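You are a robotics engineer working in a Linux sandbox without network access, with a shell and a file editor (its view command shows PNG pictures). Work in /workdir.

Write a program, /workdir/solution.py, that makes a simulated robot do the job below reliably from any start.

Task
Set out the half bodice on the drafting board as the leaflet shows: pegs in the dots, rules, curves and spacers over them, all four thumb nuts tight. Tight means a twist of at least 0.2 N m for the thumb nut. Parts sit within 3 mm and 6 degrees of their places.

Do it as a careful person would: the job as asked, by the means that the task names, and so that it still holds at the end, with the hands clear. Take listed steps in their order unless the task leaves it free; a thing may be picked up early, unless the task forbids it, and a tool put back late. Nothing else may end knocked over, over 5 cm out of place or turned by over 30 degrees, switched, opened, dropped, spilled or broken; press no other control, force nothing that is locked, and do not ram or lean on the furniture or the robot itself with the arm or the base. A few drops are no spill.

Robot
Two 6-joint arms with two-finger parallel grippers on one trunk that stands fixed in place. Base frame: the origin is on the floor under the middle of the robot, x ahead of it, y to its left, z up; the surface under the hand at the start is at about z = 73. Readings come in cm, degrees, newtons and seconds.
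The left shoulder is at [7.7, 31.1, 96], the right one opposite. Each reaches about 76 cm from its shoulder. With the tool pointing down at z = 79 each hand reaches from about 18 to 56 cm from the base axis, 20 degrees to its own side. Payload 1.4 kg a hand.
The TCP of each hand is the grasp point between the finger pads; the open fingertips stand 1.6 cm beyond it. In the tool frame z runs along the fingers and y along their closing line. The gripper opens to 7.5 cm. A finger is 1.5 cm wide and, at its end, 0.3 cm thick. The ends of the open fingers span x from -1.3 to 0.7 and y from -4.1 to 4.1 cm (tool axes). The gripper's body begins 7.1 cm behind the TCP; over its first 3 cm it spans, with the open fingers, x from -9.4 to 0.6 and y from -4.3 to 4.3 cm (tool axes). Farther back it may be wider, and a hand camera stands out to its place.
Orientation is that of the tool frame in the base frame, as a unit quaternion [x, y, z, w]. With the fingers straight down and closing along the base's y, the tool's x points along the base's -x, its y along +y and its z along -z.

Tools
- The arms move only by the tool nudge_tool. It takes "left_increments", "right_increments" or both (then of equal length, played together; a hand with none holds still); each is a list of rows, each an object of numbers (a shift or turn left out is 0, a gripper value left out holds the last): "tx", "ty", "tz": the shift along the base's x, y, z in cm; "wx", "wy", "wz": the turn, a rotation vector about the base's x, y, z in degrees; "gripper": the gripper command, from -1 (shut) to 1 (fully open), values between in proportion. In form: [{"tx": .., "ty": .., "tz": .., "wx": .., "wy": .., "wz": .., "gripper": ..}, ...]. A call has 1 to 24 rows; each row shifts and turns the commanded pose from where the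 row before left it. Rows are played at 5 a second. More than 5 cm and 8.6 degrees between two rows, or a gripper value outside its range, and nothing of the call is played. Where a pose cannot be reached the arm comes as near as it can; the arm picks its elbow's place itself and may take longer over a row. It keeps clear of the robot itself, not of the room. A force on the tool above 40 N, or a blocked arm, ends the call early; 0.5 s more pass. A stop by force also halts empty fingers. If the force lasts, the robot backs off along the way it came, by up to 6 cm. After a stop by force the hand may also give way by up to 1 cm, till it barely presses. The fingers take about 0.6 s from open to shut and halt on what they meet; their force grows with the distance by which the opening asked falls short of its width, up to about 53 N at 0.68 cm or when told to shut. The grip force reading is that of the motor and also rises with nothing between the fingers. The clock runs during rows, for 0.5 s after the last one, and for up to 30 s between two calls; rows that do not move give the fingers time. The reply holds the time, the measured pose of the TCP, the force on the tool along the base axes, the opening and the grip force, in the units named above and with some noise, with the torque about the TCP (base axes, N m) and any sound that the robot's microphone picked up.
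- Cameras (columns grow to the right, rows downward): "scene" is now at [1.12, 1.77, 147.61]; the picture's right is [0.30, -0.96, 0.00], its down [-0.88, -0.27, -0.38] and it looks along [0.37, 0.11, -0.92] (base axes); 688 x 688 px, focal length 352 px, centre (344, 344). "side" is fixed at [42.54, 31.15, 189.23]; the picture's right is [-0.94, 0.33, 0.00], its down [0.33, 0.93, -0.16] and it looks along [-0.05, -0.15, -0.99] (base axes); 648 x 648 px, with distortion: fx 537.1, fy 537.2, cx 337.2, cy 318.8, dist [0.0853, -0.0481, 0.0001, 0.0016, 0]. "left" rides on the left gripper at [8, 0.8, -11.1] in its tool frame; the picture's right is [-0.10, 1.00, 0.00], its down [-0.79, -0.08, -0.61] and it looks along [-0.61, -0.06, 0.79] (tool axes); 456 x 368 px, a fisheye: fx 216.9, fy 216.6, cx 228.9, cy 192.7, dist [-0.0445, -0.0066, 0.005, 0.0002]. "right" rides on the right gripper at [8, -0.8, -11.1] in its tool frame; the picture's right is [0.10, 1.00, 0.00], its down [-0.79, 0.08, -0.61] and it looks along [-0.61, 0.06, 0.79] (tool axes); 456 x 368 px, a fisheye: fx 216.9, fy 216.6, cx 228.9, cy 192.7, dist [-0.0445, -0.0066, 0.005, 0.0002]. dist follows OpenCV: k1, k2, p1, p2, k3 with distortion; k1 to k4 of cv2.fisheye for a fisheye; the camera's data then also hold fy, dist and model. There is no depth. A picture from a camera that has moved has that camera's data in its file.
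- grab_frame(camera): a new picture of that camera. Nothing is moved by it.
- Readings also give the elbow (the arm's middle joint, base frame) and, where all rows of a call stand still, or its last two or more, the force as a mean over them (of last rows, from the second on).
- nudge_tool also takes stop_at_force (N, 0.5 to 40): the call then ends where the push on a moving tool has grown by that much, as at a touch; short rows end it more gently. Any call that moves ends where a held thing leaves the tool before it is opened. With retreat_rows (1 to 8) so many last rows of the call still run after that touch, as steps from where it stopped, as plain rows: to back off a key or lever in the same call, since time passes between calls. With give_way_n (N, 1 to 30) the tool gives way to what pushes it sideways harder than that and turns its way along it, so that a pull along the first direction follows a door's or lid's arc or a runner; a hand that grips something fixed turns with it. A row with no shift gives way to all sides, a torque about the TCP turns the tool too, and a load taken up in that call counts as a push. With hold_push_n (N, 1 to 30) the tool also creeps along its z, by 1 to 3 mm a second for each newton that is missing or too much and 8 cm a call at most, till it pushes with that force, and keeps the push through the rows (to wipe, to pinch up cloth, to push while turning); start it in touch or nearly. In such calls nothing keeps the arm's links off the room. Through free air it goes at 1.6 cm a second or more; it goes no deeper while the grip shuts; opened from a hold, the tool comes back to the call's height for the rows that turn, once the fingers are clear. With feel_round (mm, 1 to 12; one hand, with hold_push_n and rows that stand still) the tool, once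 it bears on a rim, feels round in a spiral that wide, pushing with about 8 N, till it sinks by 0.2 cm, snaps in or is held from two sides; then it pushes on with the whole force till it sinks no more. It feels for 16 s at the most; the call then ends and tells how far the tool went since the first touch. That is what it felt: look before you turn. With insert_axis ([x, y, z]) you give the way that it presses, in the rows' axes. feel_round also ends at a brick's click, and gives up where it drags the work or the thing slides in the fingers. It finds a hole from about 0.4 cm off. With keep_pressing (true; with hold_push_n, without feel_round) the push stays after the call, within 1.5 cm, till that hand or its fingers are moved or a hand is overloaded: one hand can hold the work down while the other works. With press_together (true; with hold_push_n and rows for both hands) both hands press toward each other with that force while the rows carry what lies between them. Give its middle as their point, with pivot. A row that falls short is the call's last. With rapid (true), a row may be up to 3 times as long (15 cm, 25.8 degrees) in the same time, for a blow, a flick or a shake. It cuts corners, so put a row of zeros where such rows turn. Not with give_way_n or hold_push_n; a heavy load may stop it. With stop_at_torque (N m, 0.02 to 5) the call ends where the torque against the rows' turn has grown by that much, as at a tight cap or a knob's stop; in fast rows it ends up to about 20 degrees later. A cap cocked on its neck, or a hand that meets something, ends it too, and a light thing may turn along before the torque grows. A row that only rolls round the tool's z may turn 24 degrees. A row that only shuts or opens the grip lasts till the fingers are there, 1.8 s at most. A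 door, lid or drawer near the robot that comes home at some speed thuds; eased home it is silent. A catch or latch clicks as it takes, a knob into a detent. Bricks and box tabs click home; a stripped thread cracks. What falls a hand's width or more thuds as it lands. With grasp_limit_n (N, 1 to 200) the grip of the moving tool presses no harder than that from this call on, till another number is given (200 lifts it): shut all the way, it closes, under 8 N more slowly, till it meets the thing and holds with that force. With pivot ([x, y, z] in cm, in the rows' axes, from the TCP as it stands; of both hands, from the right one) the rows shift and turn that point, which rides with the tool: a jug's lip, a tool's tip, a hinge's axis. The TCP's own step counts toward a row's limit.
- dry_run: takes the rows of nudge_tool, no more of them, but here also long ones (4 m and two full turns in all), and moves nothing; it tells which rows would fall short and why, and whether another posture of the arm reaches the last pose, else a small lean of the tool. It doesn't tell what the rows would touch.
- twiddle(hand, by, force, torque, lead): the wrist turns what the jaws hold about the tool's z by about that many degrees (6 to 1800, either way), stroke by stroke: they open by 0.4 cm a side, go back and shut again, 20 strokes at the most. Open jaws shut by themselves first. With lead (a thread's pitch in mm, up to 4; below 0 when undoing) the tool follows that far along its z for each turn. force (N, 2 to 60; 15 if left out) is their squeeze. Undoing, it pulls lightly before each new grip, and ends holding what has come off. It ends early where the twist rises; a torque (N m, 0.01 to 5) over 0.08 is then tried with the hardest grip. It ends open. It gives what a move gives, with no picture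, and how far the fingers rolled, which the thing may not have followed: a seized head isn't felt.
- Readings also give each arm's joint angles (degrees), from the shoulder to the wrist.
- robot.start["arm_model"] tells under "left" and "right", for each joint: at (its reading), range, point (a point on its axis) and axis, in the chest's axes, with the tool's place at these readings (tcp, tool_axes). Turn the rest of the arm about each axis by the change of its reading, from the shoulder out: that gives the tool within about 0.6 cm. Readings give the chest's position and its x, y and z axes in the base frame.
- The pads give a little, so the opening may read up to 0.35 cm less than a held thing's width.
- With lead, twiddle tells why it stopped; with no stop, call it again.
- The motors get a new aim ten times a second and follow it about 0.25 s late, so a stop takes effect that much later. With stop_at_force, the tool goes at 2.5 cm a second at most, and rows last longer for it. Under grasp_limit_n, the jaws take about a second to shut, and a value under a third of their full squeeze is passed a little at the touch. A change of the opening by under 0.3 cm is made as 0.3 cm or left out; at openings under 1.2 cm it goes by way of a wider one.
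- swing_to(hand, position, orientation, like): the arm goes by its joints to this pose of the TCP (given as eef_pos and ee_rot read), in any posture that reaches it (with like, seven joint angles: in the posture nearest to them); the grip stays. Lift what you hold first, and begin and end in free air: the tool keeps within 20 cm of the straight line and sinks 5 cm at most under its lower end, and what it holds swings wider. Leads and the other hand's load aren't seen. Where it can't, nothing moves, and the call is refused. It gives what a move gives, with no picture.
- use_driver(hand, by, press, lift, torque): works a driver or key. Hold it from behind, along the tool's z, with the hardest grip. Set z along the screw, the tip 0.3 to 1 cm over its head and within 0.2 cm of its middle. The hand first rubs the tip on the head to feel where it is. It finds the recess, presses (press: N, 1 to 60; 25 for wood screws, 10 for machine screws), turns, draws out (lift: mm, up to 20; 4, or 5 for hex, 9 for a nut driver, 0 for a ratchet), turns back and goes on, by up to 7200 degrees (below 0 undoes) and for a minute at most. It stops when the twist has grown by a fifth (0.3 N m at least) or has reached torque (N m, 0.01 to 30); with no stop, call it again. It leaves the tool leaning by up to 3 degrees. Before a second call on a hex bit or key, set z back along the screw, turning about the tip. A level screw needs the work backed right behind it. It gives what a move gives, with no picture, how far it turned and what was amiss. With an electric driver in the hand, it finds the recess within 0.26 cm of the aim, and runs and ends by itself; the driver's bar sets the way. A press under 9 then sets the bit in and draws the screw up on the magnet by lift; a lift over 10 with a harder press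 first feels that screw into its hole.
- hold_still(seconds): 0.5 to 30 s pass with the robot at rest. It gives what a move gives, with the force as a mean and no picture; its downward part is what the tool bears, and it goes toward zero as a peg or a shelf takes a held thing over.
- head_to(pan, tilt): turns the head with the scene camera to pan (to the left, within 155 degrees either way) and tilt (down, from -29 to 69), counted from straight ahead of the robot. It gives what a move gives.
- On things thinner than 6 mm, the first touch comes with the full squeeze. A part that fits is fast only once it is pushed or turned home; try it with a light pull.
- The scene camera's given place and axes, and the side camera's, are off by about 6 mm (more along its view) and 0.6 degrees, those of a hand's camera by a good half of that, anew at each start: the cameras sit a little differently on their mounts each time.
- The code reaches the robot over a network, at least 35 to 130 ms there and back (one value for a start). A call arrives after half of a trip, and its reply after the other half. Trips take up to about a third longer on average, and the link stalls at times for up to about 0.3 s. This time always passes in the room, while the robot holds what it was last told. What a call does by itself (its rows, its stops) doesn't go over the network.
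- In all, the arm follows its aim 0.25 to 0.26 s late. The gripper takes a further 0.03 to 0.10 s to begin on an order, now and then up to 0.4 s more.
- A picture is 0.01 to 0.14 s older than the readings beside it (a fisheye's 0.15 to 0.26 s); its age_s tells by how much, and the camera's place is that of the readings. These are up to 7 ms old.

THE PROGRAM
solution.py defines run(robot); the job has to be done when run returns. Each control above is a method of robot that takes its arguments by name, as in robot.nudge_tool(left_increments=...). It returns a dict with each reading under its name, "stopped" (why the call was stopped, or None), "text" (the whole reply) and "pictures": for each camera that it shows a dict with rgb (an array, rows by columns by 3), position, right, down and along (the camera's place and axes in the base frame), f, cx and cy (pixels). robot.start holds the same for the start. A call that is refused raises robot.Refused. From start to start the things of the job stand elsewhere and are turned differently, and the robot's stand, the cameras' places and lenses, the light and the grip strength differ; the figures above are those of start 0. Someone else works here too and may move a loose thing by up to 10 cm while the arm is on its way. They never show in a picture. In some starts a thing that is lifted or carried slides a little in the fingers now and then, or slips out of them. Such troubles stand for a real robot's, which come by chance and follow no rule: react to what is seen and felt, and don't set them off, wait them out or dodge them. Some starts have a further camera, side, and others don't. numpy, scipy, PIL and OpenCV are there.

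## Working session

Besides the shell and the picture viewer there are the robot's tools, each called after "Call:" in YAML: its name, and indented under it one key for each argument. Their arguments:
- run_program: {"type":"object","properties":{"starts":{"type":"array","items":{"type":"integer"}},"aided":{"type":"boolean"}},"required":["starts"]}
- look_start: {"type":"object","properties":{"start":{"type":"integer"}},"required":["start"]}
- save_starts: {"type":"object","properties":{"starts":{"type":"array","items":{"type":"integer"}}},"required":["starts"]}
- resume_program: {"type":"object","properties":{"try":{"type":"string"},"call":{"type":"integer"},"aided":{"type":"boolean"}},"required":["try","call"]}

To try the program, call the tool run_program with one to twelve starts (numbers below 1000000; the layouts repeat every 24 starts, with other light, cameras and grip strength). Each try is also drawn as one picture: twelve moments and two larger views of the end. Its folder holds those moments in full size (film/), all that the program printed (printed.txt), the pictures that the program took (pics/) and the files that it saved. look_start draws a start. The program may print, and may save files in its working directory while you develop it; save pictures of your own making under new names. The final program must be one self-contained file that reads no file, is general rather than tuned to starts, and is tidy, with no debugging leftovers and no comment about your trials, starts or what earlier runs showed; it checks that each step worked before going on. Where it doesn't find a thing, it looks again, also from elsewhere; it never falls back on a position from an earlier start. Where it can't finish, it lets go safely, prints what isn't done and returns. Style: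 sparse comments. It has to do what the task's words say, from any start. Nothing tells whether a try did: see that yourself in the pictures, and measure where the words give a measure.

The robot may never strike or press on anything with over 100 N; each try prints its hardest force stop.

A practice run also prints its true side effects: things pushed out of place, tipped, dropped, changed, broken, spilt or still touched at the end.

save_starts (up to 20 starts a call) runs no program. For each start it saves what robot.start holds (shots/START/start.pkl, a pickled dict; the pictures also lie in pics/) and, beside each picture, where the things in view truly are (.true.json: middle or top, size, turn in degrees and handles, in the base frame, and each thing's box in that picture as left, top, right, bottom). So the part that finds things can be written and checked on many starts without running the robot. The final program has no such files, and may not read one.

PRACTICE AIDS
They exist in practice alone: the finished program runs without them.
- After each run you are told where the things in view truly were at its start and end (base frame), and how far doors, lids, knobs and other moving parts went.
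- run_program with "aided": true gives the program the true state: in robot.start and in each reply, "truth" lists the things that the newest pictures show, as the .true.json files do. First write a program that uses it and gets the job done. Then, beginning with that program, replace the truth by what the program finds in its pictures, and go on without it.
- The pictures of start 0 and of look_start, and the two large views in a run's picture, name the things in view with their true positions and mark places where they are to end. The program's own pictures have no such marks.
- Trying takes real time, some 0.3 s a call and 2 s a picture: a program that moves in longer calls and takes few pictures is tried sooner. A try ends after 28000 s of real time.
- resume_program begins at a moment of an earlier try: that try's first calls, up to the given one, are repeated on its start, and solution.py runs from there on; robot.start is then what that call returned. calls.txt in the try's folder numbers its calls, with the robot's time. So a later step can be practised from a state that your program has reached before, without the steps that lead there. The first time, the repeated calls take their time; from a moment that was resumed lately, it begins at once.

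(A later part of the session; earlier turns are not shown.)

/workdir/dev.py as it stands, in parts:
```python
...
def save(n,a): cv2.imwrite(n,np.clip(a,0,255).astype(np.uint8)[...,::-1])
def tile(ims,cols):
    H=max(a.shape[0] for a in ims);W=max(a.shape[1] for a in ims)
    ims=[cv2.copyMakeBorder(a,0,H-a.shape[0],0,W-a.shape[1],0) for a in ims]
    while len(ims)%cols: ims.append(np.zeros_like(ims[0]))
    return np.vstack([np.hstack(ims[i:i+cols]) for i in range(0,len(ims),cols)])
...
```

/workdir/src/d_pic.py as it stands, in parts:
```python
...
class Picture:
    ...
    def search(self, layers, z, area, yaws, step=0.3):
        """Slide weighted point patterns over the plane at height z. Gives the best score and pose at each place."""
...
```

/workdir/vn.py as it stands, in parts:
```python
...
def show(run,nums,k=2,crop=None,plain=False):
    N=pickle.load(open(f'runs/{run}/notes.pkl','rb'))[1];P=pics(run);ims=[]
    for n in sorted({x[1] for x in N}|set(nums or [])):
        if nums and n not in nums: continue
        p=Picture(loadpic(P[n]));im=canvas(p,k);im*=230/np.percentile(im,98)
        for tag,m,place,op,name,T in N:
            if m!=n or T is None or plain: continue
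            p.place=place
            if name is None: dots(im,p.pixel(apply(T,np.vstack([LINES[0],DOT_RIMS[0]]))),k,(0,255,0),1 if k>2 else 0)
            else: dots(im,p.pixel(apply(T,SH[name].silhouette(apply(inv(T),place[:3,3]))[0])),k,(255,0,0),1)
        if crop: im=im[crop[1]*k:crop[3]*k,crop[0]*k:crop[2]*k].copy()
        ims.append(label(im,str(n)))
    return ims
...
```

Call:
run_program:
  starts: [1,2,3,4,5,6,7,8,9,10,11,12]
  aided: true

```text
start 1: the program ran to its end; ended at 842 s after 508 calls; force stops 0; side effects: none; picture: runs/031_start1/film.png
truly, at the start (base frame, cm): drafting board middle [37.1, 5.7, 75.9], turned -89.0 degrees; brass peg middle [57.1, 29.6, 75.8], turned 106.0 degrees; brass peg middle [58.2, 25.7, 75.8], turned 106.0 degrees; brass peg middle [59.3, 21.9, 75.8], turned 106.0 degrees; brass peg middle [60.5, 18.1, 75.8], turned 106.0 degrees; brass peg middle [61.6, 14.2, 75.8], turned 106.0 degrees; blue centre line rule middle [43.6, 35.9, 73.4], turned -3.0 degrees; red armhole line rule middle [36.4, 47.8, 73.4], turned 1.0 degrees; green side seam rule middle [32.0, -22.9, 73.4], turned -4.0 degrees; yellow chest line rule middle [43.2, 42.4, 73.4], turned -177.0 degrees; orange waist line rule middle [39.8, 59.7, 73.4], turned -21.0 degrees; purple neckline curve middle [28.4, -33.3, 73.4], turned -90.0 degrees; teal shoulder rule middle [51.4, -26.7, 73.4], turned 84.0 degrees; pink armhole curve middle [47.1, -42.6, 73.4], turned 126.0 degrees; black spacer middle [56.1, -12.1, 73.4], turned -28.0 degrees; black spacer middle [56.2, 3.5, 73.4], turned 136.0 degrees
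truly, at the end (base frame, cm): drafting board middle [37.1, 5.7, 75.9], turned -89.0 degrees; brass peg middle [49.0, 18.5, 76.0], turned -174.0 degrees; brass peg middle [49.2, 3.3, 76.0], turned 87.0 degrees; brass peg middle [31.8, 18.7, 75.6], turned -160.0 degrees; brass peg middle [29.9, 23.4, 76.0], turned 57.0 degrees; brass peg middle [30.0, 13.3, 76.0], turned 68.0 degrees; blue centre line rule middle [43.6, 35.9, 73.4], turned -3.0 degrees; red armhole line rule middle [36.4, 47.8, 73.4], turned 1.0 degrees; green side seam rule middle [32.0, -22.9, 73.4], turned -4.0 degrees; yellow chest line rule middle [43.2, 42.4, 73.4], turned -177.0 degrees; orange waist line rule middle [39.8, 59.7, 73.4], turned -21.0 degrees; purple neckline curve middle [28.4, -33.3, 73.4], turned -90.0 degrees; teal shoulder rule middle [51.4, -26.7, 73.4], turned 84.0 degrees; pink armhole curve middle [47.1, -42.6, 73.4], turned 126.0 degrees; black spacer middle [56.1, -12.1, 73.4], turned -28.0 degrees; black spacer middle [56.2, 3.5, 73.4], turned 136.0 degrees

start 2: the program ran to its end; ended at 3456 s after 2295 calls; force stops 5, the hardest at 40 N; side effects: none; picture: runs/031_start2/film.png
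truly, at the start (base frame, cm): drafting board middle [36.7, 18.2, 75.9], turned -93.0 degrees; brass peg middle [57.9, 40.3, 75.8], turned 95.0 degrees; brass peg middle [58.3, 36.3, 75.8], turned 95.0 degrees; brass peg middle [58.6, 32.3, 75.8], turned 95.0 degrees; brass peg middle [59.0, 28.3, 75.8], turned 95.0 degrees; blue centre line rule middle [41.5, 45.5, 73.4], turned 0.0 degrees; red armhole line rule middle [33.8, 60.7, 73.4], turned -8.0 degrees; green side seam rule middle [33.5, -10.5, 73.4], turned 7.0 degrees; yellow chest line rule middle [33.9, 50.3, 73.4], turned -180.0 degrees; orange waist line rule middle [39.1, 67.2, 73.4], turned 176.0 degrees; purple neckline curve middle [29.9, -25.5, 73.4], turned -101.0 degrees; teal shoulder rule middle [55.9, -21.9, 73.4], turned 44.0 degrees; pink armhole curve middle [43.4, -22.1, 73.4], turned -94.0 degrees; black spacer middle [58.6, 17.0, 73.4], turned 78.0 degrees; black spacer middle [56.0, 10.4, 73.4], turned 124.0 degrees; black spacer middle [59.0, 2.5, 73.4], turned 105.0 degrees
truly, at the end (base frame, cm): drafting board middle [36.7, 18.2, 75.9], turned -93.0 degrees; brass peg middle [49.4, 30.3, 76.0], turned 109.0 degrees; brass peg middle [30.6, 36.3, 76.0], turned 12.0 degrees; brass peg middle [48.7, 15.1, 76.0], turned -18.0 degrees; brass peg middle [30.1, 26.2, 76.0], turned -18.0 degrees; blue centre line rule middle [48.5, 13.8, 75.6], turned -93.0 degrees; red armhole line rule middle [30.1, 26.1, 75.6], turned -93.0 degrees; green side seam rule middle [25.4, 7.2, 75.6], turned 95.0 degrees; yellow chest line rule middle [36.7, 15.7, 76.4], turned 177.0 degrees; orange waist line rule middle [37.0, -2.1, 76.4], turned 177.0 degrees; purple neckline curve middle [45.0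, 34.3, 76.4], turned -93.0 degrees; teal shoulder rule middle [35.7, 37.3, 77.2], turned 12.0 degrees; pink armhole curve middle [27.4, 21.2, 77.2], turned -93.0 degrees; black spacer middle [40.9, 38.4, 75.6], turned 60.0 degrees; black spacer middle [30.2, 26.1, 76.4], turned 63.0 degrees; thumb nut middle [40.8, 38.4, 78.9], turned 160.0 degrees

start 3: the program ran to its end; ended at 2883 s after 1983 calls; force stops 0; side effects: none; picture: runs/031_start3/film.png
truly, at the start (base frame, cm): drafting board middle [32.6, 13.0, 75.9], turned -91.0 degrees; brass peg middle [54.7, 31.9, 75.8], turned 84.0 degrees; brass peg middle [54.3, 27.9, 75.8], turned 84.0 degrees; brass peg middle [53.9, 23.9, 75.8], turned 84.0 degrees; brass peg middle [53.5, 19.9, 75.8], turned 84.0 degrees; brass peg middle [53.1, 16.0, 75.8], turned 84.0 degrees; blue centre line rule middle [39.0, 41.9, 73.4], turned 0.0 degrees; red armhole line rule middle [31.5, 50.9, 73.4], turned 1.0 degrees; green side seam rule middle [38.7, -13.9, 73.4], turned -1.0 degrees; yellow chest line rule middle [35.0, 46.1, 73.4], turned 180.0 degrees; orange waist line rule middle [41.2, 59.6, 73.4], turned -178.0 degrees; purple neckline curve middle [22.1, -26.0, 73.4], turned -90.0 degrees; teal shoulder rule middle [38.1, -24.3, 73.4], turned 24.0 degrees; pink armhole curve middle [42.3, -40.2, 73.4], turned 169.0 degrees; black spacer middle [52.9, 47.1, 73.4], turned 124.0 degrees; black spacer middle [51.9, -4.9, 73.4], turned 53.0 degrees
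truly, at the end (base frame, cm): drafting board middle [32.6, 13.0, 75.9], turned -91.0 degrees; brass peg middle [25.7, 20.8, 76.0], turned -12.0 degrees; brass peg middle [44.8, 25.5, 76.0], turned 73.0 degrees; brass peg middle [44.6, 10.2, 76.0], turned 74.0 degrees; brass peg middle [25.9, 30.9, 76.0], turned 13.0 degrees; brass peg middle [25.5, 10.6, 76.0], turned 44.0 degrees; blue centre line rule middle [44.6, 9.0, 75.6], turned -91.0 degrees; red armhole line rule middle [25.6, 20.8, 75.6], turned -91.0 degrees; green side seam rule middle [21.5, 1.7, 75.6], turned 97.0 degrees; yellow chest line rule middle [32.6, 10.4, 76.4], turned 179.0 degrees; orange waist line rule middle [33.5, -7.4, 76.4], turned 179.0 degrees; purple neckline curve middle [40.5, 29.4, 76.4], turned -91.0 degrees; teal shoulder rule middle [31.0, 32.1, 77.2], turned 13.0 degrees; pink armhole curve middle [23.1, 15.8, 77.2], turned -91.0 degrees; black spacer middle [36.1, 33.3, 75.6], turned 115.0 degrees; black spacer middle [25.7, 20.8, 76.4], turned 92.0 degrees

start 4: the program ran to its end; ended at 866 s after 471 calls; force stops 0; side effects: none; picture: runs/031_start4/film.png
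truly, at the start (base frame, cm): drafting board middle [37.3, 11.6, 75.9], turned -88.0 degrees; brass peg middle [57.6, 35.5, 75.8], turned 90.0 degrees; brass peg middle [57.6, 31.5, 75.8], turned 90.0 degrees; brass peg middle [57.6, 27.5, 75.8], turned 90.0 degrees; brass peg middle [57.6, 23.5, 75.8], turned 90.0 degrees; brass peg middle [57.6, 19.5, 75.8], turned 90.0 degrees; blue centre line rule middle [39.2, 40.8, 73.4], turned 1.0 degrees; red armhole line rule middle [32.4, 53.5, 73.4], turned -2.0 degrees; green side seam rule middle [32.0, -18.2, 73.4], turned 0.0 degrees; yellow chest line rule middle [46.0, 47.1, 73.4], turned -180.0 degrees; orange waist line rule middle [47.9, 60.1, 73.4], turned 175.0 degrees; purple neckline curve middle [29.1, -30.0, 73.4], turned -75.0 degrees; teal shoulder rule middle [59.7, -26.8, 73.4], turned -47.0 degrees; pink armhole curve middle [41.4, -31.1, 73.4], turned -89.0 degrees; black spacer middle [59.1, -1.4, 73.4], turned 41.0 degrees; black spacer middle [57.8, 10.4, 73.4], turned 124.0 degrees
truly, at the end (base frame, cm): drafting board middle [37.3, 11.6, 75.9], turned -88.0 degrees; brass peg middle [29.6, 29.1, 76.0], turned -13.0 degrees; brass peg middle [48.8, 24.8, 76.0], turned -20.0 degrees; brass peg middle [49.5, 9.6, 76.0], turned 72.0 degrees; brass peg middle [30.0, 19.0, 76.0], turned -27.0 degrees; brass peg middle [30.4, 8.8, 76.0], turned -48.0 degrees; blue centre line rule middle [49.5, 8.3, 75.6], turned -88.0 degrees; red armhole line rule middle [30.1, 19.0, 75.6], turned -88.0 degrees; green side seam rule middle [26.9, -0.4, 75.6], turned 101.0 degrees; yellow chest line rule middle [46.0, 47.1, 73.4], turned -180.0 degrees; orange waist line rule middle [47.9, 60.1, 73.4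], turned 175.0 degrees; purple neckline curve middle [29.1, -30.0, 73.4], turned -75.0 degrees; teal shoulder rule middle [59.7, -26.8, 73.4], turned -47.0 degrees; pink armhole curve middle [41.4, -31.1, 73.4], turned -89.0 degrees; black spacer middle [29.7, 29.2, 76.4], turned 124.0 degrees; black spacer middle [57.8, 10.4, 73.4], turned 124.0 degrees

start 5: the program ran to its end; ended at 1104 s after 660 calls; force stops 0; side effects: none; picture: runs/031_start5/film.png
truly, at the start (base frame, cm): drafting board middle [33.5, 17.0, 75.9], turned -90.0 degrees; brass peg middle [56.0, 33.8, 75.8], turned 91.0 degrees; brass peg middle [56.0, 29.8, 75.8], turned 91.0 degrees; brass peg middle [56.1, 25.8, 75.8], turned 91.0 degrees; brass peg middle [56.1, 21.8, 75.8], turned 91.0 degrees; brass peg middle [56.2, 17.8, 75.8], turned 91.0 degrees; blue centre line rule middle [39.7, 46.0, 73.4], turned 0.0 degrees; red armhole line rule middle [33.0, 56.9, 73.4], turned 1.0 degrees; green side seam rule middle [29.8, -11.9, 73.4], turned -6.0 degrees; yellow chest line rule middle [41.5, 51.7, 73.4], turned -179.0 degrees; orange waist line rule middle [32.5, 67.1, 73.4], turned 151.0 degrees; purple neckline curve middle [22.3, -21.9, 73.4], turned -84.0 degrees; teal shoulder rule middle [47.2, -16.9, 73.4], turned 69.0 degrees; pink armhole curve middle [37.9, -27.2, 73.4], turned -87.0 degrees; black spacer middle [53.6, 1.5, 73.4], turned 74.0 degrees; black spacer middle [53.2, 6.8, 73.4], turned 4.0 degrees
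truly, at the end (base frame, cm): drafting board middle [33.5, 17.0, 75.9], turned -90.0 degrees; brass peg middle [26.6, 34.8, 76.0], turned -176.0 degrees; brass peg middle [45.6, 14.5, 76.0], turned 135.0 degrees; brass peg middle [45.5, 29.7, 76.0], turned 165.0 degrees; brass peg middle [26.5, 24.6, 76.0], turned 161.0 degrees; brass peg middle [26.5, 14.4, 76.0], turned 150.0 degrees; blue centre line rule middle [45.6, 13.2, 75.6], turned -90.0 degrees; red armhole line rule middle [26.5, 24.5, 75.6], turned -91.0 degrees; green side seam rule middle [22.7, 5.5, 75.6], turned -82.0 degrees; yellow chest line rule middle [41.5, 51.7, 73.4], turned -179.0 degrees; orange waist line rule middle [32.5, 67.1, 73.4], turned 151.0 degrees; purple neckline curve middle [22.3, -21.9, 73.4], turned -84.0 degrees; teal shoulder rule middle [47.2, -16.9, 73.4], turned 69.0 degrees; pink armhole curve middle [37.9, -27.2, 73.4], turned -87.0 degrees; black spacer middle [36.7, 37.3, 75.6], turned 116.0 degrees; black spacer middle [53.2, 6.8, 73.4], turned 4.0 degrees

start 6: the program ran to its end; ended at 1101 s after 718 calls; force stops 0; side effects: none; picture: runs/031_start6/film.png
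truly, at the start (base frame, cm): drafting board middle [37.7, 13.1, 75.9], turned -90.0 degrees; brass peg middle [58.3, 33.6, 75.8], turned 85.0 degrees; brass peg middle [57.9, 29.6, 75.8], turned 85.0 degrees; brass peg middle [57.6, 25.6, 75.8], turned 85.0 degrees; brass peg middle [57.3, 21.6, 75.8], turned 85.0 degrees; brass peg middle [57.0, 17.6, 75.8], turned 85.0 degrees; blue centre line rule middle [46.0, 40.5, 73.4], turned 1.0 degrees; red armhole line rule middle [45.9, 51.3, 73.4], turned -4.0 degrees; green side seam rule middle [33.9, -17.4, 73.4], turned 6.0 degrees; yellow chest line rule middle [34.7, 46.1, 73.4], turned -179.0 degrees; orange waist line rule middle [39.2, 59.4, 73.4], turned -15.0 degrees; purple neckline curve middle [29.3, -31.0, 73.4], turned -165.0 degrees; teal shoulder rule middle [53.9, -19.9, 73.4], turned -110.0 degrees; pink armhole curve middle [43.4, -38.2, 73.4], turned 113.0 degrees; black spacer middle [63.1, 8.4, 73.4], turned -83.0 degrees; black spacer middle [55.8, 12.3, 73.4], turned -14.0 degrees
truly, at the end (base frame, cm): drafting board middle [37.7, 13.1, 75.9], turned -90.0 degrees; brass peg middle [30.8, 20.8, 76.0], turned 41.0 degrees; brass peg middle [49.8, 10.5, 76.0], turned 58.0 degrees; brass peg middle [49.9, 25.8, 76.0], turned 76.0 degrees; brass peg middle [30.9, 30.9, 76.0], turned 134.0 degrees; brass peg middle [30.7, 10.6, 76.0], turned 59.0 degrees; blue centre line rule middle [49.8, 9.2, 75.6], turned -90.0 degrees; red armhole line rule middle [30.8, 20.9, 75.6], turned -91.0 degrees; green side seam rule middle [26.8, 1.7, 75.6], turned 98.0 degrees; yellow chest line rule middle [34.7, 46.1, 73.4], turned -179.0 degrees; orange waist line rule middle [39.2, 59.4, 73.4],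 turned -15.0 degrees; purple neckline curve middle [29.3, -31.0, 73.4], turned -165.0 degrees; teal shoulder rule middle [53.9, -19.9, 73.4], turned -110.0 degrees; pink armhole curve middle [43.4, -38.2, 73.4], turned 113.0 degrees; black spacer middle [63.1, 8.4, 73.4], turned -83.0 degrees; black spacer middle [41.0, 33.3, 75.6], turned 14.0 degrees

start 7: the program ran to its end; ended at 4354 s after 3045 calls; force stops 0; side effects: none; picture: runs/031_start7/film.png
truly, at the start (base frame, cm): drafting board middle [33.7, 22.0, 75.9], turned -91.0 degrees; brass peg middle [55.3, 43.4, 75.8], turned 91.0 degrees; brass peg middle [55.3, 39.4, 75.8], turned 91.0 degrees; brass peg middle [55.4, 35.4, 75.8], turned 91.0 degrees; brass peg middle [55.5, 31.4, 75.8], turned 91.0 degrees; brass peg middle [55.6, 27.4, 75.8], turned 91.0 degrees; blue centre line rule middle [50.4, 49.7, 73.4], turned 0.0 degrees; red armhole line rule middle [40.3, 62.2, 73.4], turned 7.0 degrees; green side seam rule middle [29.3, -5.8, 73.4], turned -2.0 degrees; yellow chest line rule middle [34.9, 55.6, 73.4], turned 179.0 degrees; orange waist line rule middle [43.0, 72.0, 73.4], turned -21.0 degrees; purple neckline curve middle [25.2, -15.0, 73.4], turned -81.0 degrees; teal shoulder rule middle [48.2, -20.2, 73.4], turned -156.0 degrees; pink armhole curve middle [64.1, -21.1, 73.4], turned 172.0 degrees; black spacer middle [52.7, 17.9, 73.4], turned -78.0 degrees; black spacer middle [53.0, 1.6, 73.4], turned -167.0 degrees
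truly, at the end (base frame, cm): drafting board middle [33.7, 21.9, 75.9], turned -90.0 degrees; brass peg middle [26.7, 19.4, 76.0], turned 153.0 degrees; brass peg middle [26.8, 29.6, 76.0], turned -166.0 degrees; brass peg middle [26.9, 39.7, 76.0], turned -166.0 degrees; brass peg middle [45.8, 19.3, 76.0], turned 164.0 degrees; brass peg middle [45.9, 34.5, 76.0], turned -173.0 degrees; blue centre line rule middle [45.8, 17.9, 75.6], turned -90.0 degrees; red armhole line rule middle [26.9, 29.6, 75.6], turned -91.0 degrees; green side seam rule middle [22.8, 10.5, 75.6], turned -82.0 degrees; yellow chest line rule middle [33.8, 19.3, 76.4], turned 179.0 degrees; orange waist line rule middle [34.9, 1.5, 76.4], turned 0.0 degrees; purple neckline curve middle [41.5, 38.4, 76.4], turned -91.0 degrees; teal shoulder rule middle [31.9, 41.0, 77.2], turned -166.0 degrees; pink armhole curve middle [24.3, 24.5, 77.2], turned -91.0 degrees; black spacer middle [37.2, 42.2, 75.6], turned 35.0 degrees; black spacer middle [26.9, 29.6, 76.4], turned -173.0 degrees

start 8: the program ran to its end; ended at 1278 s after 792 calls; force stops 0; side effects: none; picture: runs/031_start8/film.png
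truly, at the start (base frame, cm): drafting board middle [31.6, 17.4, 75.9], turned -91.0 degrees; brass peg middle [53.1, 38.7, 75.8], turned 102.0 degrees; brass peg middle [53.9, 34.8, 75.8], turned 102.0 degrees; brass peg middle [54.7, 30.8, 75.8], turned 102.0 degrees; brass peg middle [55.5, 26.9, 75.8], turned 102.0 degrees; brass peg middle [56.4, 23.0, 75.8], turned 102.0 degrees; blue centre line rule middle [35.2, 45.7, 73.4], turned 0.0 degrees; red armhole line rule middle [35.7, 67.2, 73.4], turned 179.0 degrees; green side seam rule middle [26.1, -11.5, 73.4], turned -5.0 degrees; yellow chest line rule middle [46.3, 52.7, 73.4], turned 168.0 degrees; orange waist line rule middle [32.7, 61.4, 73.4], turned 180.0 degrees; purple neckline curve middle [26.5, -29.8, 73.4], turned -33.0 degrees; teal shoulder rule middle [43.5, -18.7, 73.4], turned -67.0 degrees; pink armhole curve middle [48.4, -33.6, 73.4], turned -178.0 degrees; black spacer middle [53.5, 5.4, 73.4], turned 72.0 degrees; black spacer middle [53.5, 12.7, 73.4], turned -51.0 degrees
truly, at the end (base frame, cm): drafting board middle [31.6, 17.4, 75.9], turned -91.0 degrees; brass peg middle [43.9, 29.9, 76.0], turned 44.0 degrees; brass peg middle [43.6, 14.6, 76.0], turned -16.0 degrees; brass peg middle [24.9, 35.4, 76.0], turned -165.0 degrees; brass peg middle [24.8, 25.2, 76.0], turned 171.0 degrees; brass peg middle [24.6, 15.0, 76.0], turned 157.0 degrees; blue centre line rule middle [43.6, 13.4, 75.6], turned -91.0 degrees; red armhole line rule middle [24.7, 25.3, 75.6], turned 89.0 degrees; green side seam rule middle [20.5, 6.2, 75.6], turned -83.0 degrees; yellow chest line rule middle [46.3, 52.7, 73.4], turned 168.0 degrees; orange waist line rule middle [32.7, 61.4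, 73.4], turned 180.0 degrees; purple neckline curve middle [26.5, -29.8, 73.4], turned -33.0 degrees; teal shoulder rule middle [43.5, -18.7, 73.4], turned -67.0 degrees; pink armhole curve middle [48.4, -33.6, 73.4], turned -178.0 degrees; black spacer middle [35.1, 37.6, 75.6], turned 81.0 degrees; black spacer middle [53.5, 12.7, 73.4], turned -51.0 degrees

start 9: the program ran to its end; ended at 484 s after 202 calls; force stops 0; side effects: none; picture: runs/031_start9/film.png
truly, at the start (base frame, cm): drafting board middle [36.8, 12.4, 75.9], turned -89.0 degrees; brass peg middle [58.4, 35.6, 75.8], turned 89.0 degrees; brass peg middle [58.3, 31.6, 75.8], turned 89.0 degrees; brass peg middle [58.2, 27.6, 75.8], turned 89.0 degrees; brass peg middle [58.2, 23.6, 75.8], turned 89.0 degrees; brass peg middle [58.1, 19.6, 75.8], turned 89.0 degrees; blue centre line rule middle [41.5, 40.5, 73.4], turned 0.0 degrees; red armhole line rule middle [36.7, 53.3, 73.4], turned 1.0 degrees; green side seam rule middle [31.3, -17.6, 73.4], turned 4.0 degrees; yellow chest line rule middle [47.6, 46.8, 73.4], turned -180.0 degrees; orange waist line rule middle [39.2, 61.8, 73.4], turned -175.0 degrees; purple neckline curve middle [29.8, -28.8, 73.4], turned -94.0 degrees; teal shoulder rule middle [58.5, -33.7, 73.4], turned -61.0 degrees; pink armhole curve middle [44.5, -37.1, 73.4], turned 118.0 degrees; black spacer middle [56.3, 14.1, 73.4], turned 26.0 degrees; black spacer middle [56.8, -10.5, 73.4], turned 151.0 degrees
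truly, at the end (base frame, cm): drafting board middle [36.8, 12.4, 75.9], turned -89.0 degrees; brass peg middle [58.9, 35.8, 75.8], turned 77.0 degrees; brass peg middle [58.5, 31.7, 75.8], turned 80.0 degrees; brass peg middle [48.7, 25.2, 76.0], turned -17.0 degrees; brass peg middle [58.1, 23.8, 75.8], turned 78.0 degrees; brass peg middle [58.1, 19.8, 75.8], turned 77.0 degrees; blue centre line rule middle [41.5, 40.5, 73.4], turned 0.0 degrees; red armhole line rule middle [36.7, 53.3, 73.4], turned 1.0 degrees; green side seam rule middle [31.3, -17.6, 73.4], turned 4.0 degrees; yellow chest line rule middle [47.6, 46.8, 73.4], turned -180.0 degrees; orange waist line rule middle [39.2, 61.8, 73.4], turned -175.0 degrees; purple neckline curve middle [29.8, -28.8, 73.4], turned -94.0 degrees; teal shoulder rule middle [58.5, -33.7, 73.4], turned -61.0 degrees; pink armhole curve middle [44.5, -37.1, 73.4], turned 118.0 degrees; black spacer middle [56.3, 14.1, 73.4], turned 26.0 degrees; black spacer middle [56.8, -10.5, 73.4], turned 151.0 degrees

start 10: the program ran to its end; ended at 1159 s after 733 calls; force stops 0; side effects: none; picture: runs/031_start10/film.png
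truly, at the start (base frame, cm): drafting board middle [33.1, 12.1, 75.9], turned -93.0 degrees; brass peg middle [56.1, 33.4, 75.8], turned 86.0 degrees; brass peg middle [55.9, 29.4, 75.8], turned 86.0 degrees; brass peg middle [55.6, 25.5, 75.8], turned 86.0 degrees; brass peg middle [55.3, 21.5, 75.8], turned 86.0 degrees; brass peg middle [55.0, 17.5, 75.8], turned 86.0 degrees; blue centre line rule middle [39.8, 40.7, 73.4], turned 1.0 degrees; red armhole line rule middle [27.8, 50.9, 73.4], turned 0.0 degrees; green side seam rule middle [29.8, -18.0, 73.4], turned 1.0 degrees; yellow chest line rule middle [39.7, 46.1, 73.4], turned 180.0 degrees; orange waist line rule middle [44.8, 58.9, 73.4], turned 14.0 degrees; purple neckline curve middle [25.1, -27.4, 73.4], turned -78.0 degrees; teal shoulder rule middle [47.5, -25.4, 73.4], turned 96.0 degrees; pink armhole curve middle [37.4, -27.4, 73.4], turned -90.0 degrees; black spacer middle [56.4, 1.6, 73.4], turned -19.0 degrees; black spacer middle [58.6, 12.6, 73.4], turned 7.0 degrees
truly, at the end (base frame, cm): drafting board middle [33.1, 12.1, 75.9], turned -93.0 degrees; brass peg middle [45.0, 9.0, 76.0], turned -17.0 degrees; brass peg middle [45.8, 24.2, 76.0], turned 12.0 degrees; brass peg middle [27.1, 30.2, 76.0], turned 162.0 degrees; brass peg middle [26.5, 20.1, 76.0], turned 149.0 degrees; brass peg middle [26.0, 10.0, 76.0], turned 147.0 degrees; blue centre line rule middle [44.9, 7.6, 75.6], turned -93.0 degrees; red armhole line rule middle [26.5, 20.0, 75.6], turned -94.0 degrees; green side seam rule middle [21.7, 1.3, 75.6], turned 95.0 degrees; yellow chest line rule middle [39.7, 46.1, 73.4], turned 180.0 degrees; orange waist line rule middle [44.8, 58.9, 73.4], turned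 14.0 degrees; purple neckline curve middle [25.1, -27.4, 73.4], turned -78.0 degrees; teal shoulder rule middle [47.5, -25.4, 73.4], turned 96.0 degrees; pink armhole curve middle [37.4, -27.4, 73.4], turned -90.0 degrees; black spacer middle [27.1, 30.1, 76.4], turned -93.0 degrees; black spacer middle [58.6, 12.6, 73.4], turned 7.0 degrees

start 11: the program ran to its end; ended at 2527 s after 1634 calls; force stops 0; side effects: none; picture: runs/031_start11/film.png
truly, at the start (base frame, cm): drafting board middle [36.2, 20.6, 75.9], turned -89.0 degrees; brass peg middle [58.5, 34.4, 75.8], turned 81.0 degrees; brass peg middle [57.8, 30.4, 75.8], turned 81.0 degrees; brass peg middle [57.2, 26.5, 75.8], turned 81.0 degrees; brass peg middle [56.6, 22.5, 75.8], turned 81.0 degrees; brass peg middle [56.0, 18.6, 75.8], turned 81.0 degrees; blue centre line rule middle [39.7, 50.3, 73.4], turned -2.0 degrees; red armhole line rule middle [32.3, 63.4, 73.4], turned 2.0 degrees; green side seam rule middle [34.8, -7.3, 73.4], turned 1.0 degrees; yellow chest line rule middle [40.0, 56.1, 73.4], turned -180.0 degrees; orange waist line rule middle [37.4, 70.1, 73.4], turned -6.0 degrees; purple neckline curve middle [28.5, -16.7, 73.4], turned -101.0 degrees; teal shoulder rule middle [53.9, -28.7, 73.4], turned 29.0 degrees; pink armhole curve middle [42.1, -17.5, 73.4], turned -90.0 degrees; black spacer middle [58.2, 3.3, 73.4], turned 88.0 degrees; black spacer middle [56.2, 9.8, 73.4], turned 56.0 degrees
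truly, at the end (base frame, cm): drafting board middle [36.1, 20.6, 75.9], turned -89.0 degrees; brass peg middle [29.2, 17.9, 76.0], turned 148.0 degrees; brass peg middle [29.0, 28.1, 76.0], turned 46.0 degrees; brass peg middle [48.3, 18.2, 76.0], turned 76.0 degrees; brass peg middle [48.0, 33.5, 76.0], turned 95.0 degrees; brass peg middle [28.9, 38.2, 76.0], turned 137.0 degrees; blue centre line rule middle [48.3, 17.0, 75.6], turned -89.0 degrees; red armhole line rule middle [29.0, 28.1, 75.6], turned -89.0 degrees; green side seam rule middle [25.6, 8.9, 75.6], turned 99.0 degrees; yellow chest line rule middle [36.3, 18.0, 76.4], turned -179.0 degrees; orange waist line rule middle [37.6, 0.3, 76.4], turned 1.0 degrees; purple neckline curve middle [43.5, 37.1, 76.4], turned -89.0 degrees; teal shoulder rule middle [33.9, 39.6, 77.2], turned 15.0 degrees; pink armhole curve middle [26.5, 23.1, 77.2], turned -88.0 degrees; black spacer middle [28.9, 38.2, 76.4], turned 78.0 degrees; black spacer middle [39.0, 40.9, 75.6], turned 96.0 degrees

start 12: the program ran to its end; ended at 1349 s after 871 calls; force stops 0; side effects: df chest is still touched; picture: runs/031_start12/film.png
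truly, at the start (base frame, cm): drafting board middle [33.0, 17.5, 75.9], turned -89.0 degrees; brass peg middle [52.4, 35.2, 75.8], turned 89.0 degrees; brass peg middle [52.3, 31.2, 75.8], turned 89.0 degrees; brass peg middle [52.2, 27.2, 75.8], turned 89.0 degrees; brass peg middle [52.1, 23.2, 75.8], turned 89.0 degrees; brass peg middle [52.0, 19.2, 75.8], turned 89.0 degrees; blue centre line rule middle [36.5, 46.1, 73.4], turned 0.0 degrees; red armhole line rule middle [33.0, 55.9, 73.4], turned 0.0 degrees; green side seam rule middle [29.8, -11.1, 73.4], turned 3.0 degrees; yellow chest line rule middle [34.3, 50.5, 73.4], turned 180.0 degrees; orange waist line rule middle [33.4, 62.7, 73.4], turned 172.0 degrees; purple neckline curve middle [22.2, -24.1, 73.4], turned -80.0 degrees; teal shoulder rule middle [49.7, -27.3, 73.4], turned 13.0 degrees; pink armhole curve middle [35.5, -26.3, 73.4], turned -93.0 degrees; black spacer middle [53.9, 7.0, 73.4], turned 47.0 degrees; black spacer middle [52.3, 1.3, 73.4], turned -101.0 degrees
truly, at the end (base frame, cm): drafting board middle [33.0, 17.5, 75.9], turned -89.0 degrees; brass peg middle [25.7, 35.1, 76.0], turned 107.0 degrees; brass peg middle [45.2, 15.2, 76.0], turned 76.0 degrees; brass peg middle [44.9, 30.4, 76.0], turned 90.0 degrees; brass peg middle [25.9, 25.0, 76.0], turned 135.0 degrees; brass peg middle [26.1, 14.8, 76.0], turned 106.0 degrees; blue centre line rule middle [45.1, 14.0, 75.6], turned -89.0 degrees; red armhole line rule middle [26.0, 25.0, 75.6], turned -89.0 degrees; green side seam rule middle [22.5, 5.8, 75.6], turned -81.0 degrees; yellow chest line rule middle [33.2, 15.0, 81.8], turned -179.0 degrees; orange waist line rule middle [34.7, -2.8, 76.4], turned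 -179.0 degrees; purple neckline curve middle [22.2, -24.1, 73.4], turned -80.0 degrees; teal shoulder rule middle [49.7, -27.3, 73.4], turned 13.0 degrees; pink armhole curve middle [35.5, -26.3, 73.4], turned -93.0 degrees; black spacer middle [35.8, 37.8, 75.6], turned 91.0 degrees; black spacer middle [25.7, 35.2, 76.4], turned -2.0 degrees
```

```bash
cd /workdir; for s in 1 2 3 4 5 6 7 8 9 10 11 12; do echo "== $s $(grep ' cpu ' runs/031_start$s/notes.txt)"; grep -h "TROUBLE\|STOP\|Trouble:\|Error\|DONE\|SOUND" runs/031_start$s/notes.txt | cut -d' ' -f4- | cut -c1-110 | sort | uniq -c | head -8; done
```

```text
== 1 c508 t808 w673 cpu 65.42 MB 229.62
      9 TROUBLE nothing for the peg at the arm point is in sight and in reach
      1 TROUBLE the peg does not go on
      1 at the arm point is not in place
== 2 c2295 t3450 w3627 cpu 93.64 MB 241.98
      1 STOP stopped in row 2 (left hand): the force on the tool passed its limit at 40 N (the readings are from after
      1 STOP stopped in row 3 (left hand): the force on the tool passed its limit at 40 N (the readings are from after
      2 STOP stopped in row 4 (left hand): the force on the tool passed its limit at 40 N (the readings are from after
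      1 STOP stopped in row 5 (left hand): the force on the tool passed its limit at 40 N (the readings are from after
      9 TROUBLE nothing for the thumb nut at the under point is in sight and in reach
      1 TROUBLE the green does not go on
      1 TROUBLE the left arm was stopped on its way: stopped in row 2 (left hand): the force on the tool passed its li
      1 TROUBLE the left arm was stopped on its way: stopped in row 3 (left hand): the force on the tool passed its li
== 3 c1983 t2881 w3525 cpu 71.30 MB 234.90
      7 TROUBLE nothing for the thumb nut at the nape point is in sight and in reach
      5 TROUBLE the purple does not go on
      1 nut at the nape point is not in place
== 4 c471 t853 w650 cpu 52.80 MB 237.35
      6 TROUBLE nothing for the spacer at the mid point is in sight and in reach
      1 at the mid point is not in place
== 5 c660 t1089 w917 cpu 62.79 MB 233.05
      8 TROUBLE nothing for the spacer at the mid point is in sight and in reach
      1 at the mid point is not in place
== 6 c718 t1078 w887 cpu 54.32 MB 229.07
      9 TROUBLE nothing for the spacer at the mid point is in sight and in reach
      1 at the mid point is not in place
== 7 c3045 t4353 w10971 cpu 76.99 MB 241.50
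      6 TROUBLE the nut does not go on
      1 TROUBLE the nut is not on its stud
      1 TROUBLE the yellow does not go on
      1 nut at the side point is not in place
== 8 c792 t1254 w1060 cpu 62.96 MB 234.60
      9 TROUBLE nothing for the spacer at the mid point is in sight and in reach
      1 TROUBLE the green does not go on
      1 at the mid point is not in place
== 9 c202 t484 w313 cpu 51.04 MB 228.80
      1 at the chest point is not in place
== 10 c733 t1134 w1017 cpu 58.79 MB 234.28
      9 TROUBLE nothing for the spacer at the mid point is in sight and in reach
      1 TROUBLE the blue does not go on
      1 at the mid point is not in place
== 11 c1634 t2521 w2859 cpu 56.68 MB 243.92
      1 STOP stopped in row 7 (right hand): the torque grew by the amount asked; the commanded pose is now the measure
      8 TROUBLE nothing for the thumb nut at the under point is in sight and in reach
      1 TROUBLE the green does not go on
      1 TROUBLE the nut is not on its stud
      1 TROUBLE the yellow does not go on
      1 nut at the under point is not in place
== 12 c871 t1348 w1295 cpu 31.46 MB 232.66
      2 TROUBLE the yellow does not go on
      1 does not go on
      1 no room to lay the yellow down
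```

```bash
cd /workdir; cat > sm.py <<'E'
import sys,re,glob
for d in sorted(glob.glob(f'runs/{sys.argv[1]}_start*'),key=lambda s:int(s.split('start')[1])):
    out=[];cur=None;last=None
    for l in open(d+'/notes.txt'):
        m=re.search(r'PLAN the (.*) (left|right) (True|False) (\S+) tilt (\S+)',l)
        if m:
            w=m[1].split();name=w[0][:3] if w[-1]=='part' else w[0][:2]+w[-2][:2].title()
            if name!=last: out.append(' '+name+':')
            last=name;t=float(m[5]);out.append(m[2][0].upper()+('%d'%t if t>5 else '')+('' if m[3]=='True' else '>'))
        elif ' dip ' in l: out.append('.')
        elif 'TROUBLE' in l: out.append('?' if 'in sight' in l else '!')
        elif ' STOP ' in l and 'torque' not in l: out.append('F')
        elif ' tighten ' in l: out.append('T')
        elif 'DONE' in l: out.append(' DONE')
        elif ' cpu ' in l: out.append(' '+' '.join(l.split()[1:3]))
    print(d.split('start')[1],re.sub(r'\?+','?',''.join(out)))
E
python3 sm.py 031
```

```text
1  peNe:L. peCh:L20. peSh:L10........!LL28. peMi:L35..? t808 w673
2  peNe:L10F........!L. peCh:LLLL. peSh:LF!FL.. peMi:LF!FL... peAr:LL10. gre:R........!R. red:L. blu:L. spNa:L....... spSh:L........!L. spMi:L28... ora:L... yel:L........!L....... pur:L28. pin:R20.... tea:R10>R20>L. thWa:R28. thSi:R35>L... thNa:R35>L.? t3450 w3627
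3  peNe:L10. peCh:L10. peSh:L. peMi:L. peAr:L10. gre:R10. red:L. blu:L.. spNa:L10.... spSh:L20. spMi:R20. ora:L.. yel:L...... pur:R20>L........!L........!L........!L........!L........!L........ pin:R10... tea:R>L. thWa:R. thSi:LLR10. thNa:L28>?L? t2881 w3525
4  peNe:L. peCh:L20. peSh:L. peMi:L. peAr:L. gre:R. red:L. blu:L10. spNa:L20L28. spSh:R>L35. spMi:R35R20?R42? t853 w650
5  peNe:L. peCh:L. peSh:L. peMi:L. peAr:L. gre:L.. red:L. blu:L..... spNa:LL20... spSh:R20>R>R>R28>L.? spMi:R28? t1089 w917
6  peNe:L20...... peCh:L20.... peSh:L20. peMi:L20.... peAr:L20. gre:R. red:L. blu:L10. spNa:L20. spSh:L28...? t1078 w887
7  peNe:L. peCh:L. peSh:L.... peMi:L........ peAr:L. gre:L..... red:L. blu:L10. spNa:L. spSh:L. spMi:L20.. ora:L48>L. yel:L........!L... pur:R10>L. pin:R28. tea:R>L.. thWa:R10. thSi:L10.!L28>R42>L........!L........!L........!L........!L........!L........! t4353 w10971
8  peNe:L. peCh:L. peSh:L. peMi:L. peAr:L. gre:L........!L. red:L. blu:L..... spNa:LLL20. spSh:L20.? t1254 w1060
9  peNe:L. peCh:L28L28L28L28L28L28L28L28L28 t484 w313
10  peNe:L.. peCh:L10. peSh:L. peMi:L.. peAr:L. gre:L. red:L. blu:L........!LLL. spNa:L... spSh:L28.....? t1134 w1017
11  peNe:L10. peCh:L10. peSh:L10. peMi:L10. peAr:L. gre:R........!L.. red:L. blu:L. spNa:L20. spSh:L28. spMi:R42... ora:L10. yel:L........!L....... pur:L10. pin:R20.... tea:R10>L. thWa:R10.T thSi:R. thNa:R28>L. thUn:R20..!? t2521 w2859
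12  peNe:L10. peCh:L10. peSh:L. peMi:L. peAr:L. gre:L..... red:L. blu:L. spNa:L20. spSh:L20. spMi:R28. ora:L. yel:L........!L........! t1348 w1295
```

```bash
cd /workdir; sec(){ awk "/PLAN the $2/{n++} n==$3 && /PLAN/ && !/PLAN the $2/{exit} n==$3" runs/031_start$1/notes.txt | cut -d' ' -f1,4- | cut -c1-150 | grep -v CHECKP | head -$4; }; sec 6 "peg at the neck" 1 48; echo; sec 1 "peg at the shoulder" 1 42
```

```text
c111 PLAN the peg at the neck point left True 2.16 tilt 20.00 [-5. 60. 61. 42. -2. -3.] [-6. 43. 93. 28. -2. -4.]
c115 sight #115 peg 0.91 21 [0.05 0.02] moved [ 2.07 -1.03] -0.00
c117 sight #117 peg 0.74 17 [0.05 0.02] moved [ 1.04 -0.16] -0.00
c119 grip peg off [ 2.89 -0.17  3.84] width 0.65
c124 held #124 peg 0.74 28 [0] moved [-0.84 -0.03 -0.01] [0.11 0.23 0.  ]
c124 board #124  0.98 202 moved [-0.34  1.53 -0.59]
c124 aim step [-4.26 -0.35  0.  ] miss 21.08 over 5.78
c126 held #126 peg 0.84 25.80 [2] moved [-2.47  0.24 -0.11] [ 0.04  0.34 -0.  ]
c126 board #126  1.00 163 moved [-0.13  1.38 -0.32]
c126 aim step [ 0.65  0.2  -0.  ] miss 3.04 over 0.71
c131 held #131 peg 0.82 31 [0] moved [ 0.72  0.01 -0.1 ] [ 0.    0.31 -0.  ]
c131 board #131  0.99 162 moved [-0.55  1.4  -0.62]
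c131 aim step [-0.04 -0.03  0.  ] miss 0.21 over 0.65
c134 dip 0.15 [-0.12 -0.11] [-7.2, 1.9, 6.9]
c135 MISSED peg
c135 TRUTH peg [([58.2, 33.6, 75.8], 85.0, 0), ([57.9, 29.6, 75.8], 85.0, 0), ([49.7, 25.8, 77.5], 84.0, 1), ([57.3, 21.6, 75.8], 85.0, 0), ([56.9, 17
c137 held #137 peg 0.84 32 [0] moved [ 0.92  0.05 -0.08] [-0.    0.67 -0.  ]
c137 board #137  0.99 189 moved [-0.31  1.12 -1.1 ]
c137 aim step [-2.62 -0.02 -0.  ] miss 12.52 over 2.41
c139 held #139 peg 0.82 31 [0] moved [-0.48 -0.14  0.01] [ 0.07 -0.17 -0.  ]
c139 board #139  1.00 165 moved [-0.43  1.42 -0.38]
c139 aim step [ 0.17  0.24 -0.  ] miss 1.18 over 0.84
c141 held #141 peg 0.76 29 [0] moved [ 1.04 -0.09 -0.05] [ 0.03 -0.34 -0.  ]
c141 board #141  1.00 163 moved [-0.19  0.91 -0.14]
c141 aim step [-0.45  0.12 -0.  ] miss 2.11 over 0.81
c154 held #154 peg 0.84 32 [0] moved [-0.12 -0.01 -0.  ] [ 0.06  0.01 -0.  ]
c154 board #154  1.00 166 moved [-0.16  0.88 -0.39]
c154 aim step [0.24 0.02 0.  ] miss 1.10 over 0.86
c167 held #167 peg 0.84 32 [0] moved [ 0.55 -0.01 -0.07] [ 0.05  0.44 -0.  ]
c167 board #167  1.00 166 moved [-0.37  1.3  -0.62]
c167 aim step [ 0.32 -0.1   0.  ] miss 1.52 over 0.89
c173 held #173 peg 0.82 31 [0] moved [-0.41 -0.12  0.02] [ 0.09 -0.28 -0.  ]
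c173 board #173  1.00 164 moved [-0.04  1.53 -0.84]
c173 aim step [ 0.06 -0.03  0.  ] miss 0.29 over 0.88
c176 dip 0.16 [ 0.17 -0.12] [-9.6, 0.3, 5.5]
c177 MISSED peg
c177 TRUTH peg [([58.2, 33.6, 75.8], 85.0, 0), ([57.9, 29.6, 75.8], 85.0, 0), ([49.7, 25.7, 77.5], 82.0, 1), ([57.3, 21.6, 75.8], 85.0, 0), ([56.9, 17
c179 held #179 peg 0.76 29 [0] moved [ 0.8  -0.07 -0.08] [ 0.    0.63 -0.  ]
c179 board #179  0.99 187 moved [-0.11  1.34 -1.26]
c179 aim step [-2.17 -0.   -0.  ] miss 10.38 over 2.22
c181 held #181 peg 0.71 27 [0] moved [-1.    0.08  0.09] [ 0.02 -0.56  0.  ]
c181 board #181  1.00 166 moved [-0.41  1.57 -0.22]
c181 aim step [ 0.46 -0.02  0.  ] miss 2.11 over 0.84
c188 held #188 peg 0.76 29 [0] moved [ 0.83 -0.17 -0.05] [ 0.02 -0.41 -0.  ]
c188 board #188  1.00 163 moved [-0.21  1.55 -0.48]
c188 aim step [-0.49  0.02 -0.  ] miss 2.27 over 0.74
c192 held #192 peg 0.79 30 [0] moved [ 0.25  0.03 -0.07] [ 0.04  0.43 -0.  ]
c192 board #192  1.00 163 moved [-0.11  1.48 -0.43]

c149 PLAN the peg at the shoulder point left True 4.15 tilt 10.00 [-16.  70.  44.  65. -10. 103.] [-16.  32. 116.  44.  -1.   3.]
c153 sight #153 peg 0.83 19 [0.03 0.04] moved [0.59 1.56] 0.00
c155 sight #155 peg 1.00 23 [0.03 0.03] moved [0.65 1.15] -0.00
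c157 grip peg off [1.65 0.14 1.27] width 0.68
c163 held #163 peg 0.53 20 [0] moved [-0.65 -0.11  0.01] [-0.03  0.08  0.  ]
c163 board #163  0.88 271 moved [-2.41  0.55 -0.21]
c163 aim step [-6.34  0.53 -0.  ] miss 44.83 over 5.91
c165 held #165 peg 0.68 20.40 [1] moved [ 3.46  0.9  -0.03] [ 0.05  0.16 -0.  ]
c165 board #165  0.87 213 moved [-1.85  0.57  0.34]
c165 aim step [-0.64 -0.43  0.  ] miss 4.18 over 0.37
c177 held #177 peg 0.61 23 [0] moved [-0.19  0.14 -0.01] [-0.05 -0.28  0.  ]
c177 board #177  0.87 218 moved [-1.39  0.6   0.07]
c177 aim step [-0.14 -0.05  0.  ] miss 0.86 over 0.32
c186 held #186 peg 0.74 22.20 [5] moved [-0.78  0.21 -0.03] [0.05 3.14 0.  ]
c186 board #186  0.87 223 moved [-1.63  0.71 -0.09]
c186 aim step [ 0.42 -0.11  0.  ] miss 2.52 over 0.33
c188 held #188 peg 0.79 24.00 [7] moved [-0.92  0.23  0.01] [0.19 5.36 0.01]
c188 board #188  0.87 221 moved [-1.87  0.61  0.11]
c188 aim step [ 0.64 -0.18  0.  ] miss 3.86 over 0.42
c193 held #193 peg 0.74 28 [0] moved [ 0.18 -0.06 -0.02] [ 0.19 -0.55 -0.  ]
c193 board #193  0.88 219 moved [-1.68  0.59  0.08]
c193 aim step [-0.16 -0.    0.  ] miss 0.97 over 0.53
c196 held #196 peg 0.79 30 [0] moved [-0.23  0.13 -0.02] [ 0.15 -0.3  -0.  ]
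c196 board #196  0.88 220 moved [-1.61  0.76 -0.02]
c196 aim step [ 0.16 -0.11  0.  ] miss 1.03 over 0.50
c199 dip 0.10 [ 0.41 -0.53] [-2.9, 1.4, 6.3]
c200 MISSED peg
c200 TRUTH peg [([49.0, 18.5, 76.0], -174.0, 0), ([49.2, 3.3, 76.0], 87.0, 0), ([29.8, 23.6, 77.5], -152.0, 1), ([60.1, 18.1, 75.8], 109.0, 0), ([61.4
c202 held #202 peg 0.68 26 [0] moved [-0.5   0.06 -0.  ] [ 0.21  0.03 -0.  ]
c202 board #202  0.90 235 moved [-1.93  0.68 -0.23]
c202 aim step [-3.44 -0.05  0.  ] miss 22.16 over 2.60
c204 held #204 peg 0.74 22.20 [7] moved [ 0.48  0.   -0.02] [0.29 5.98 0.02]
c204 board #204  0.91 219 moved [-1.46  0.79  0.15]
c204 aim step [ 0.14 -0.37  0.  ] miss 1.61 over 0.60
c210 held #210 peg 0.66 25 [0] moved [-0.58  0.26 -0.01] [ 0.08  0.16 -0.  ]
c210 board #210  0.90 214 moved [-1.32  0.71  0.33]
c210 aim step [ 0.13 -0.1   0.  ] miss 0.90 over 0.51
c214 held #214 peg 0.74 22.20 [7] moved [ 0.68 -0.09 -0.02] [-0.04  6.35 -0.  ]
c214 board #214  0.83 197 moved [-1.52  0.43  0.41]
c214 aim step [ 0.28  0.11 -0.  ] miss 1.77 over 0.52
c224 held #224 peg 0.66 25 [0] moved [-0.03 -0.47 -0.03] [-0.01  1.08 -0.  ]
c224 board #224  0.86 205 moved [-1.87  0.7   0.07]
```

```bash
cd /workdir; cat > vm.py <<'E'
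# vm.py k x0 y0 x1 y1 cols run:num ...   (p suffix: plain)
from vn import *
k=int(sys.argv[1]);c=list(map(int,sys.argv[2:6]));ims=[]
for a in sys.argv[7:]:
    r,n=a.split(':');r=r if '_' in r else '031_start'+r
    ims+=show(r,[int(n.rstrip('p'))],k,c,n.endswith('p'))
save('v/a.png',tile(ims,int(sys.argv[6])))
E
sed -i 's/    for n in sorted({x\[1\] for x in N}|set(nums or \[\])):/    for n in nums:/' vn.py; python3 vm.py 4 180 110 280 230 4 6:131 6:135 6:139 6:141 1:177 1:196 1:200 1:204
```

```text
(no output)
```

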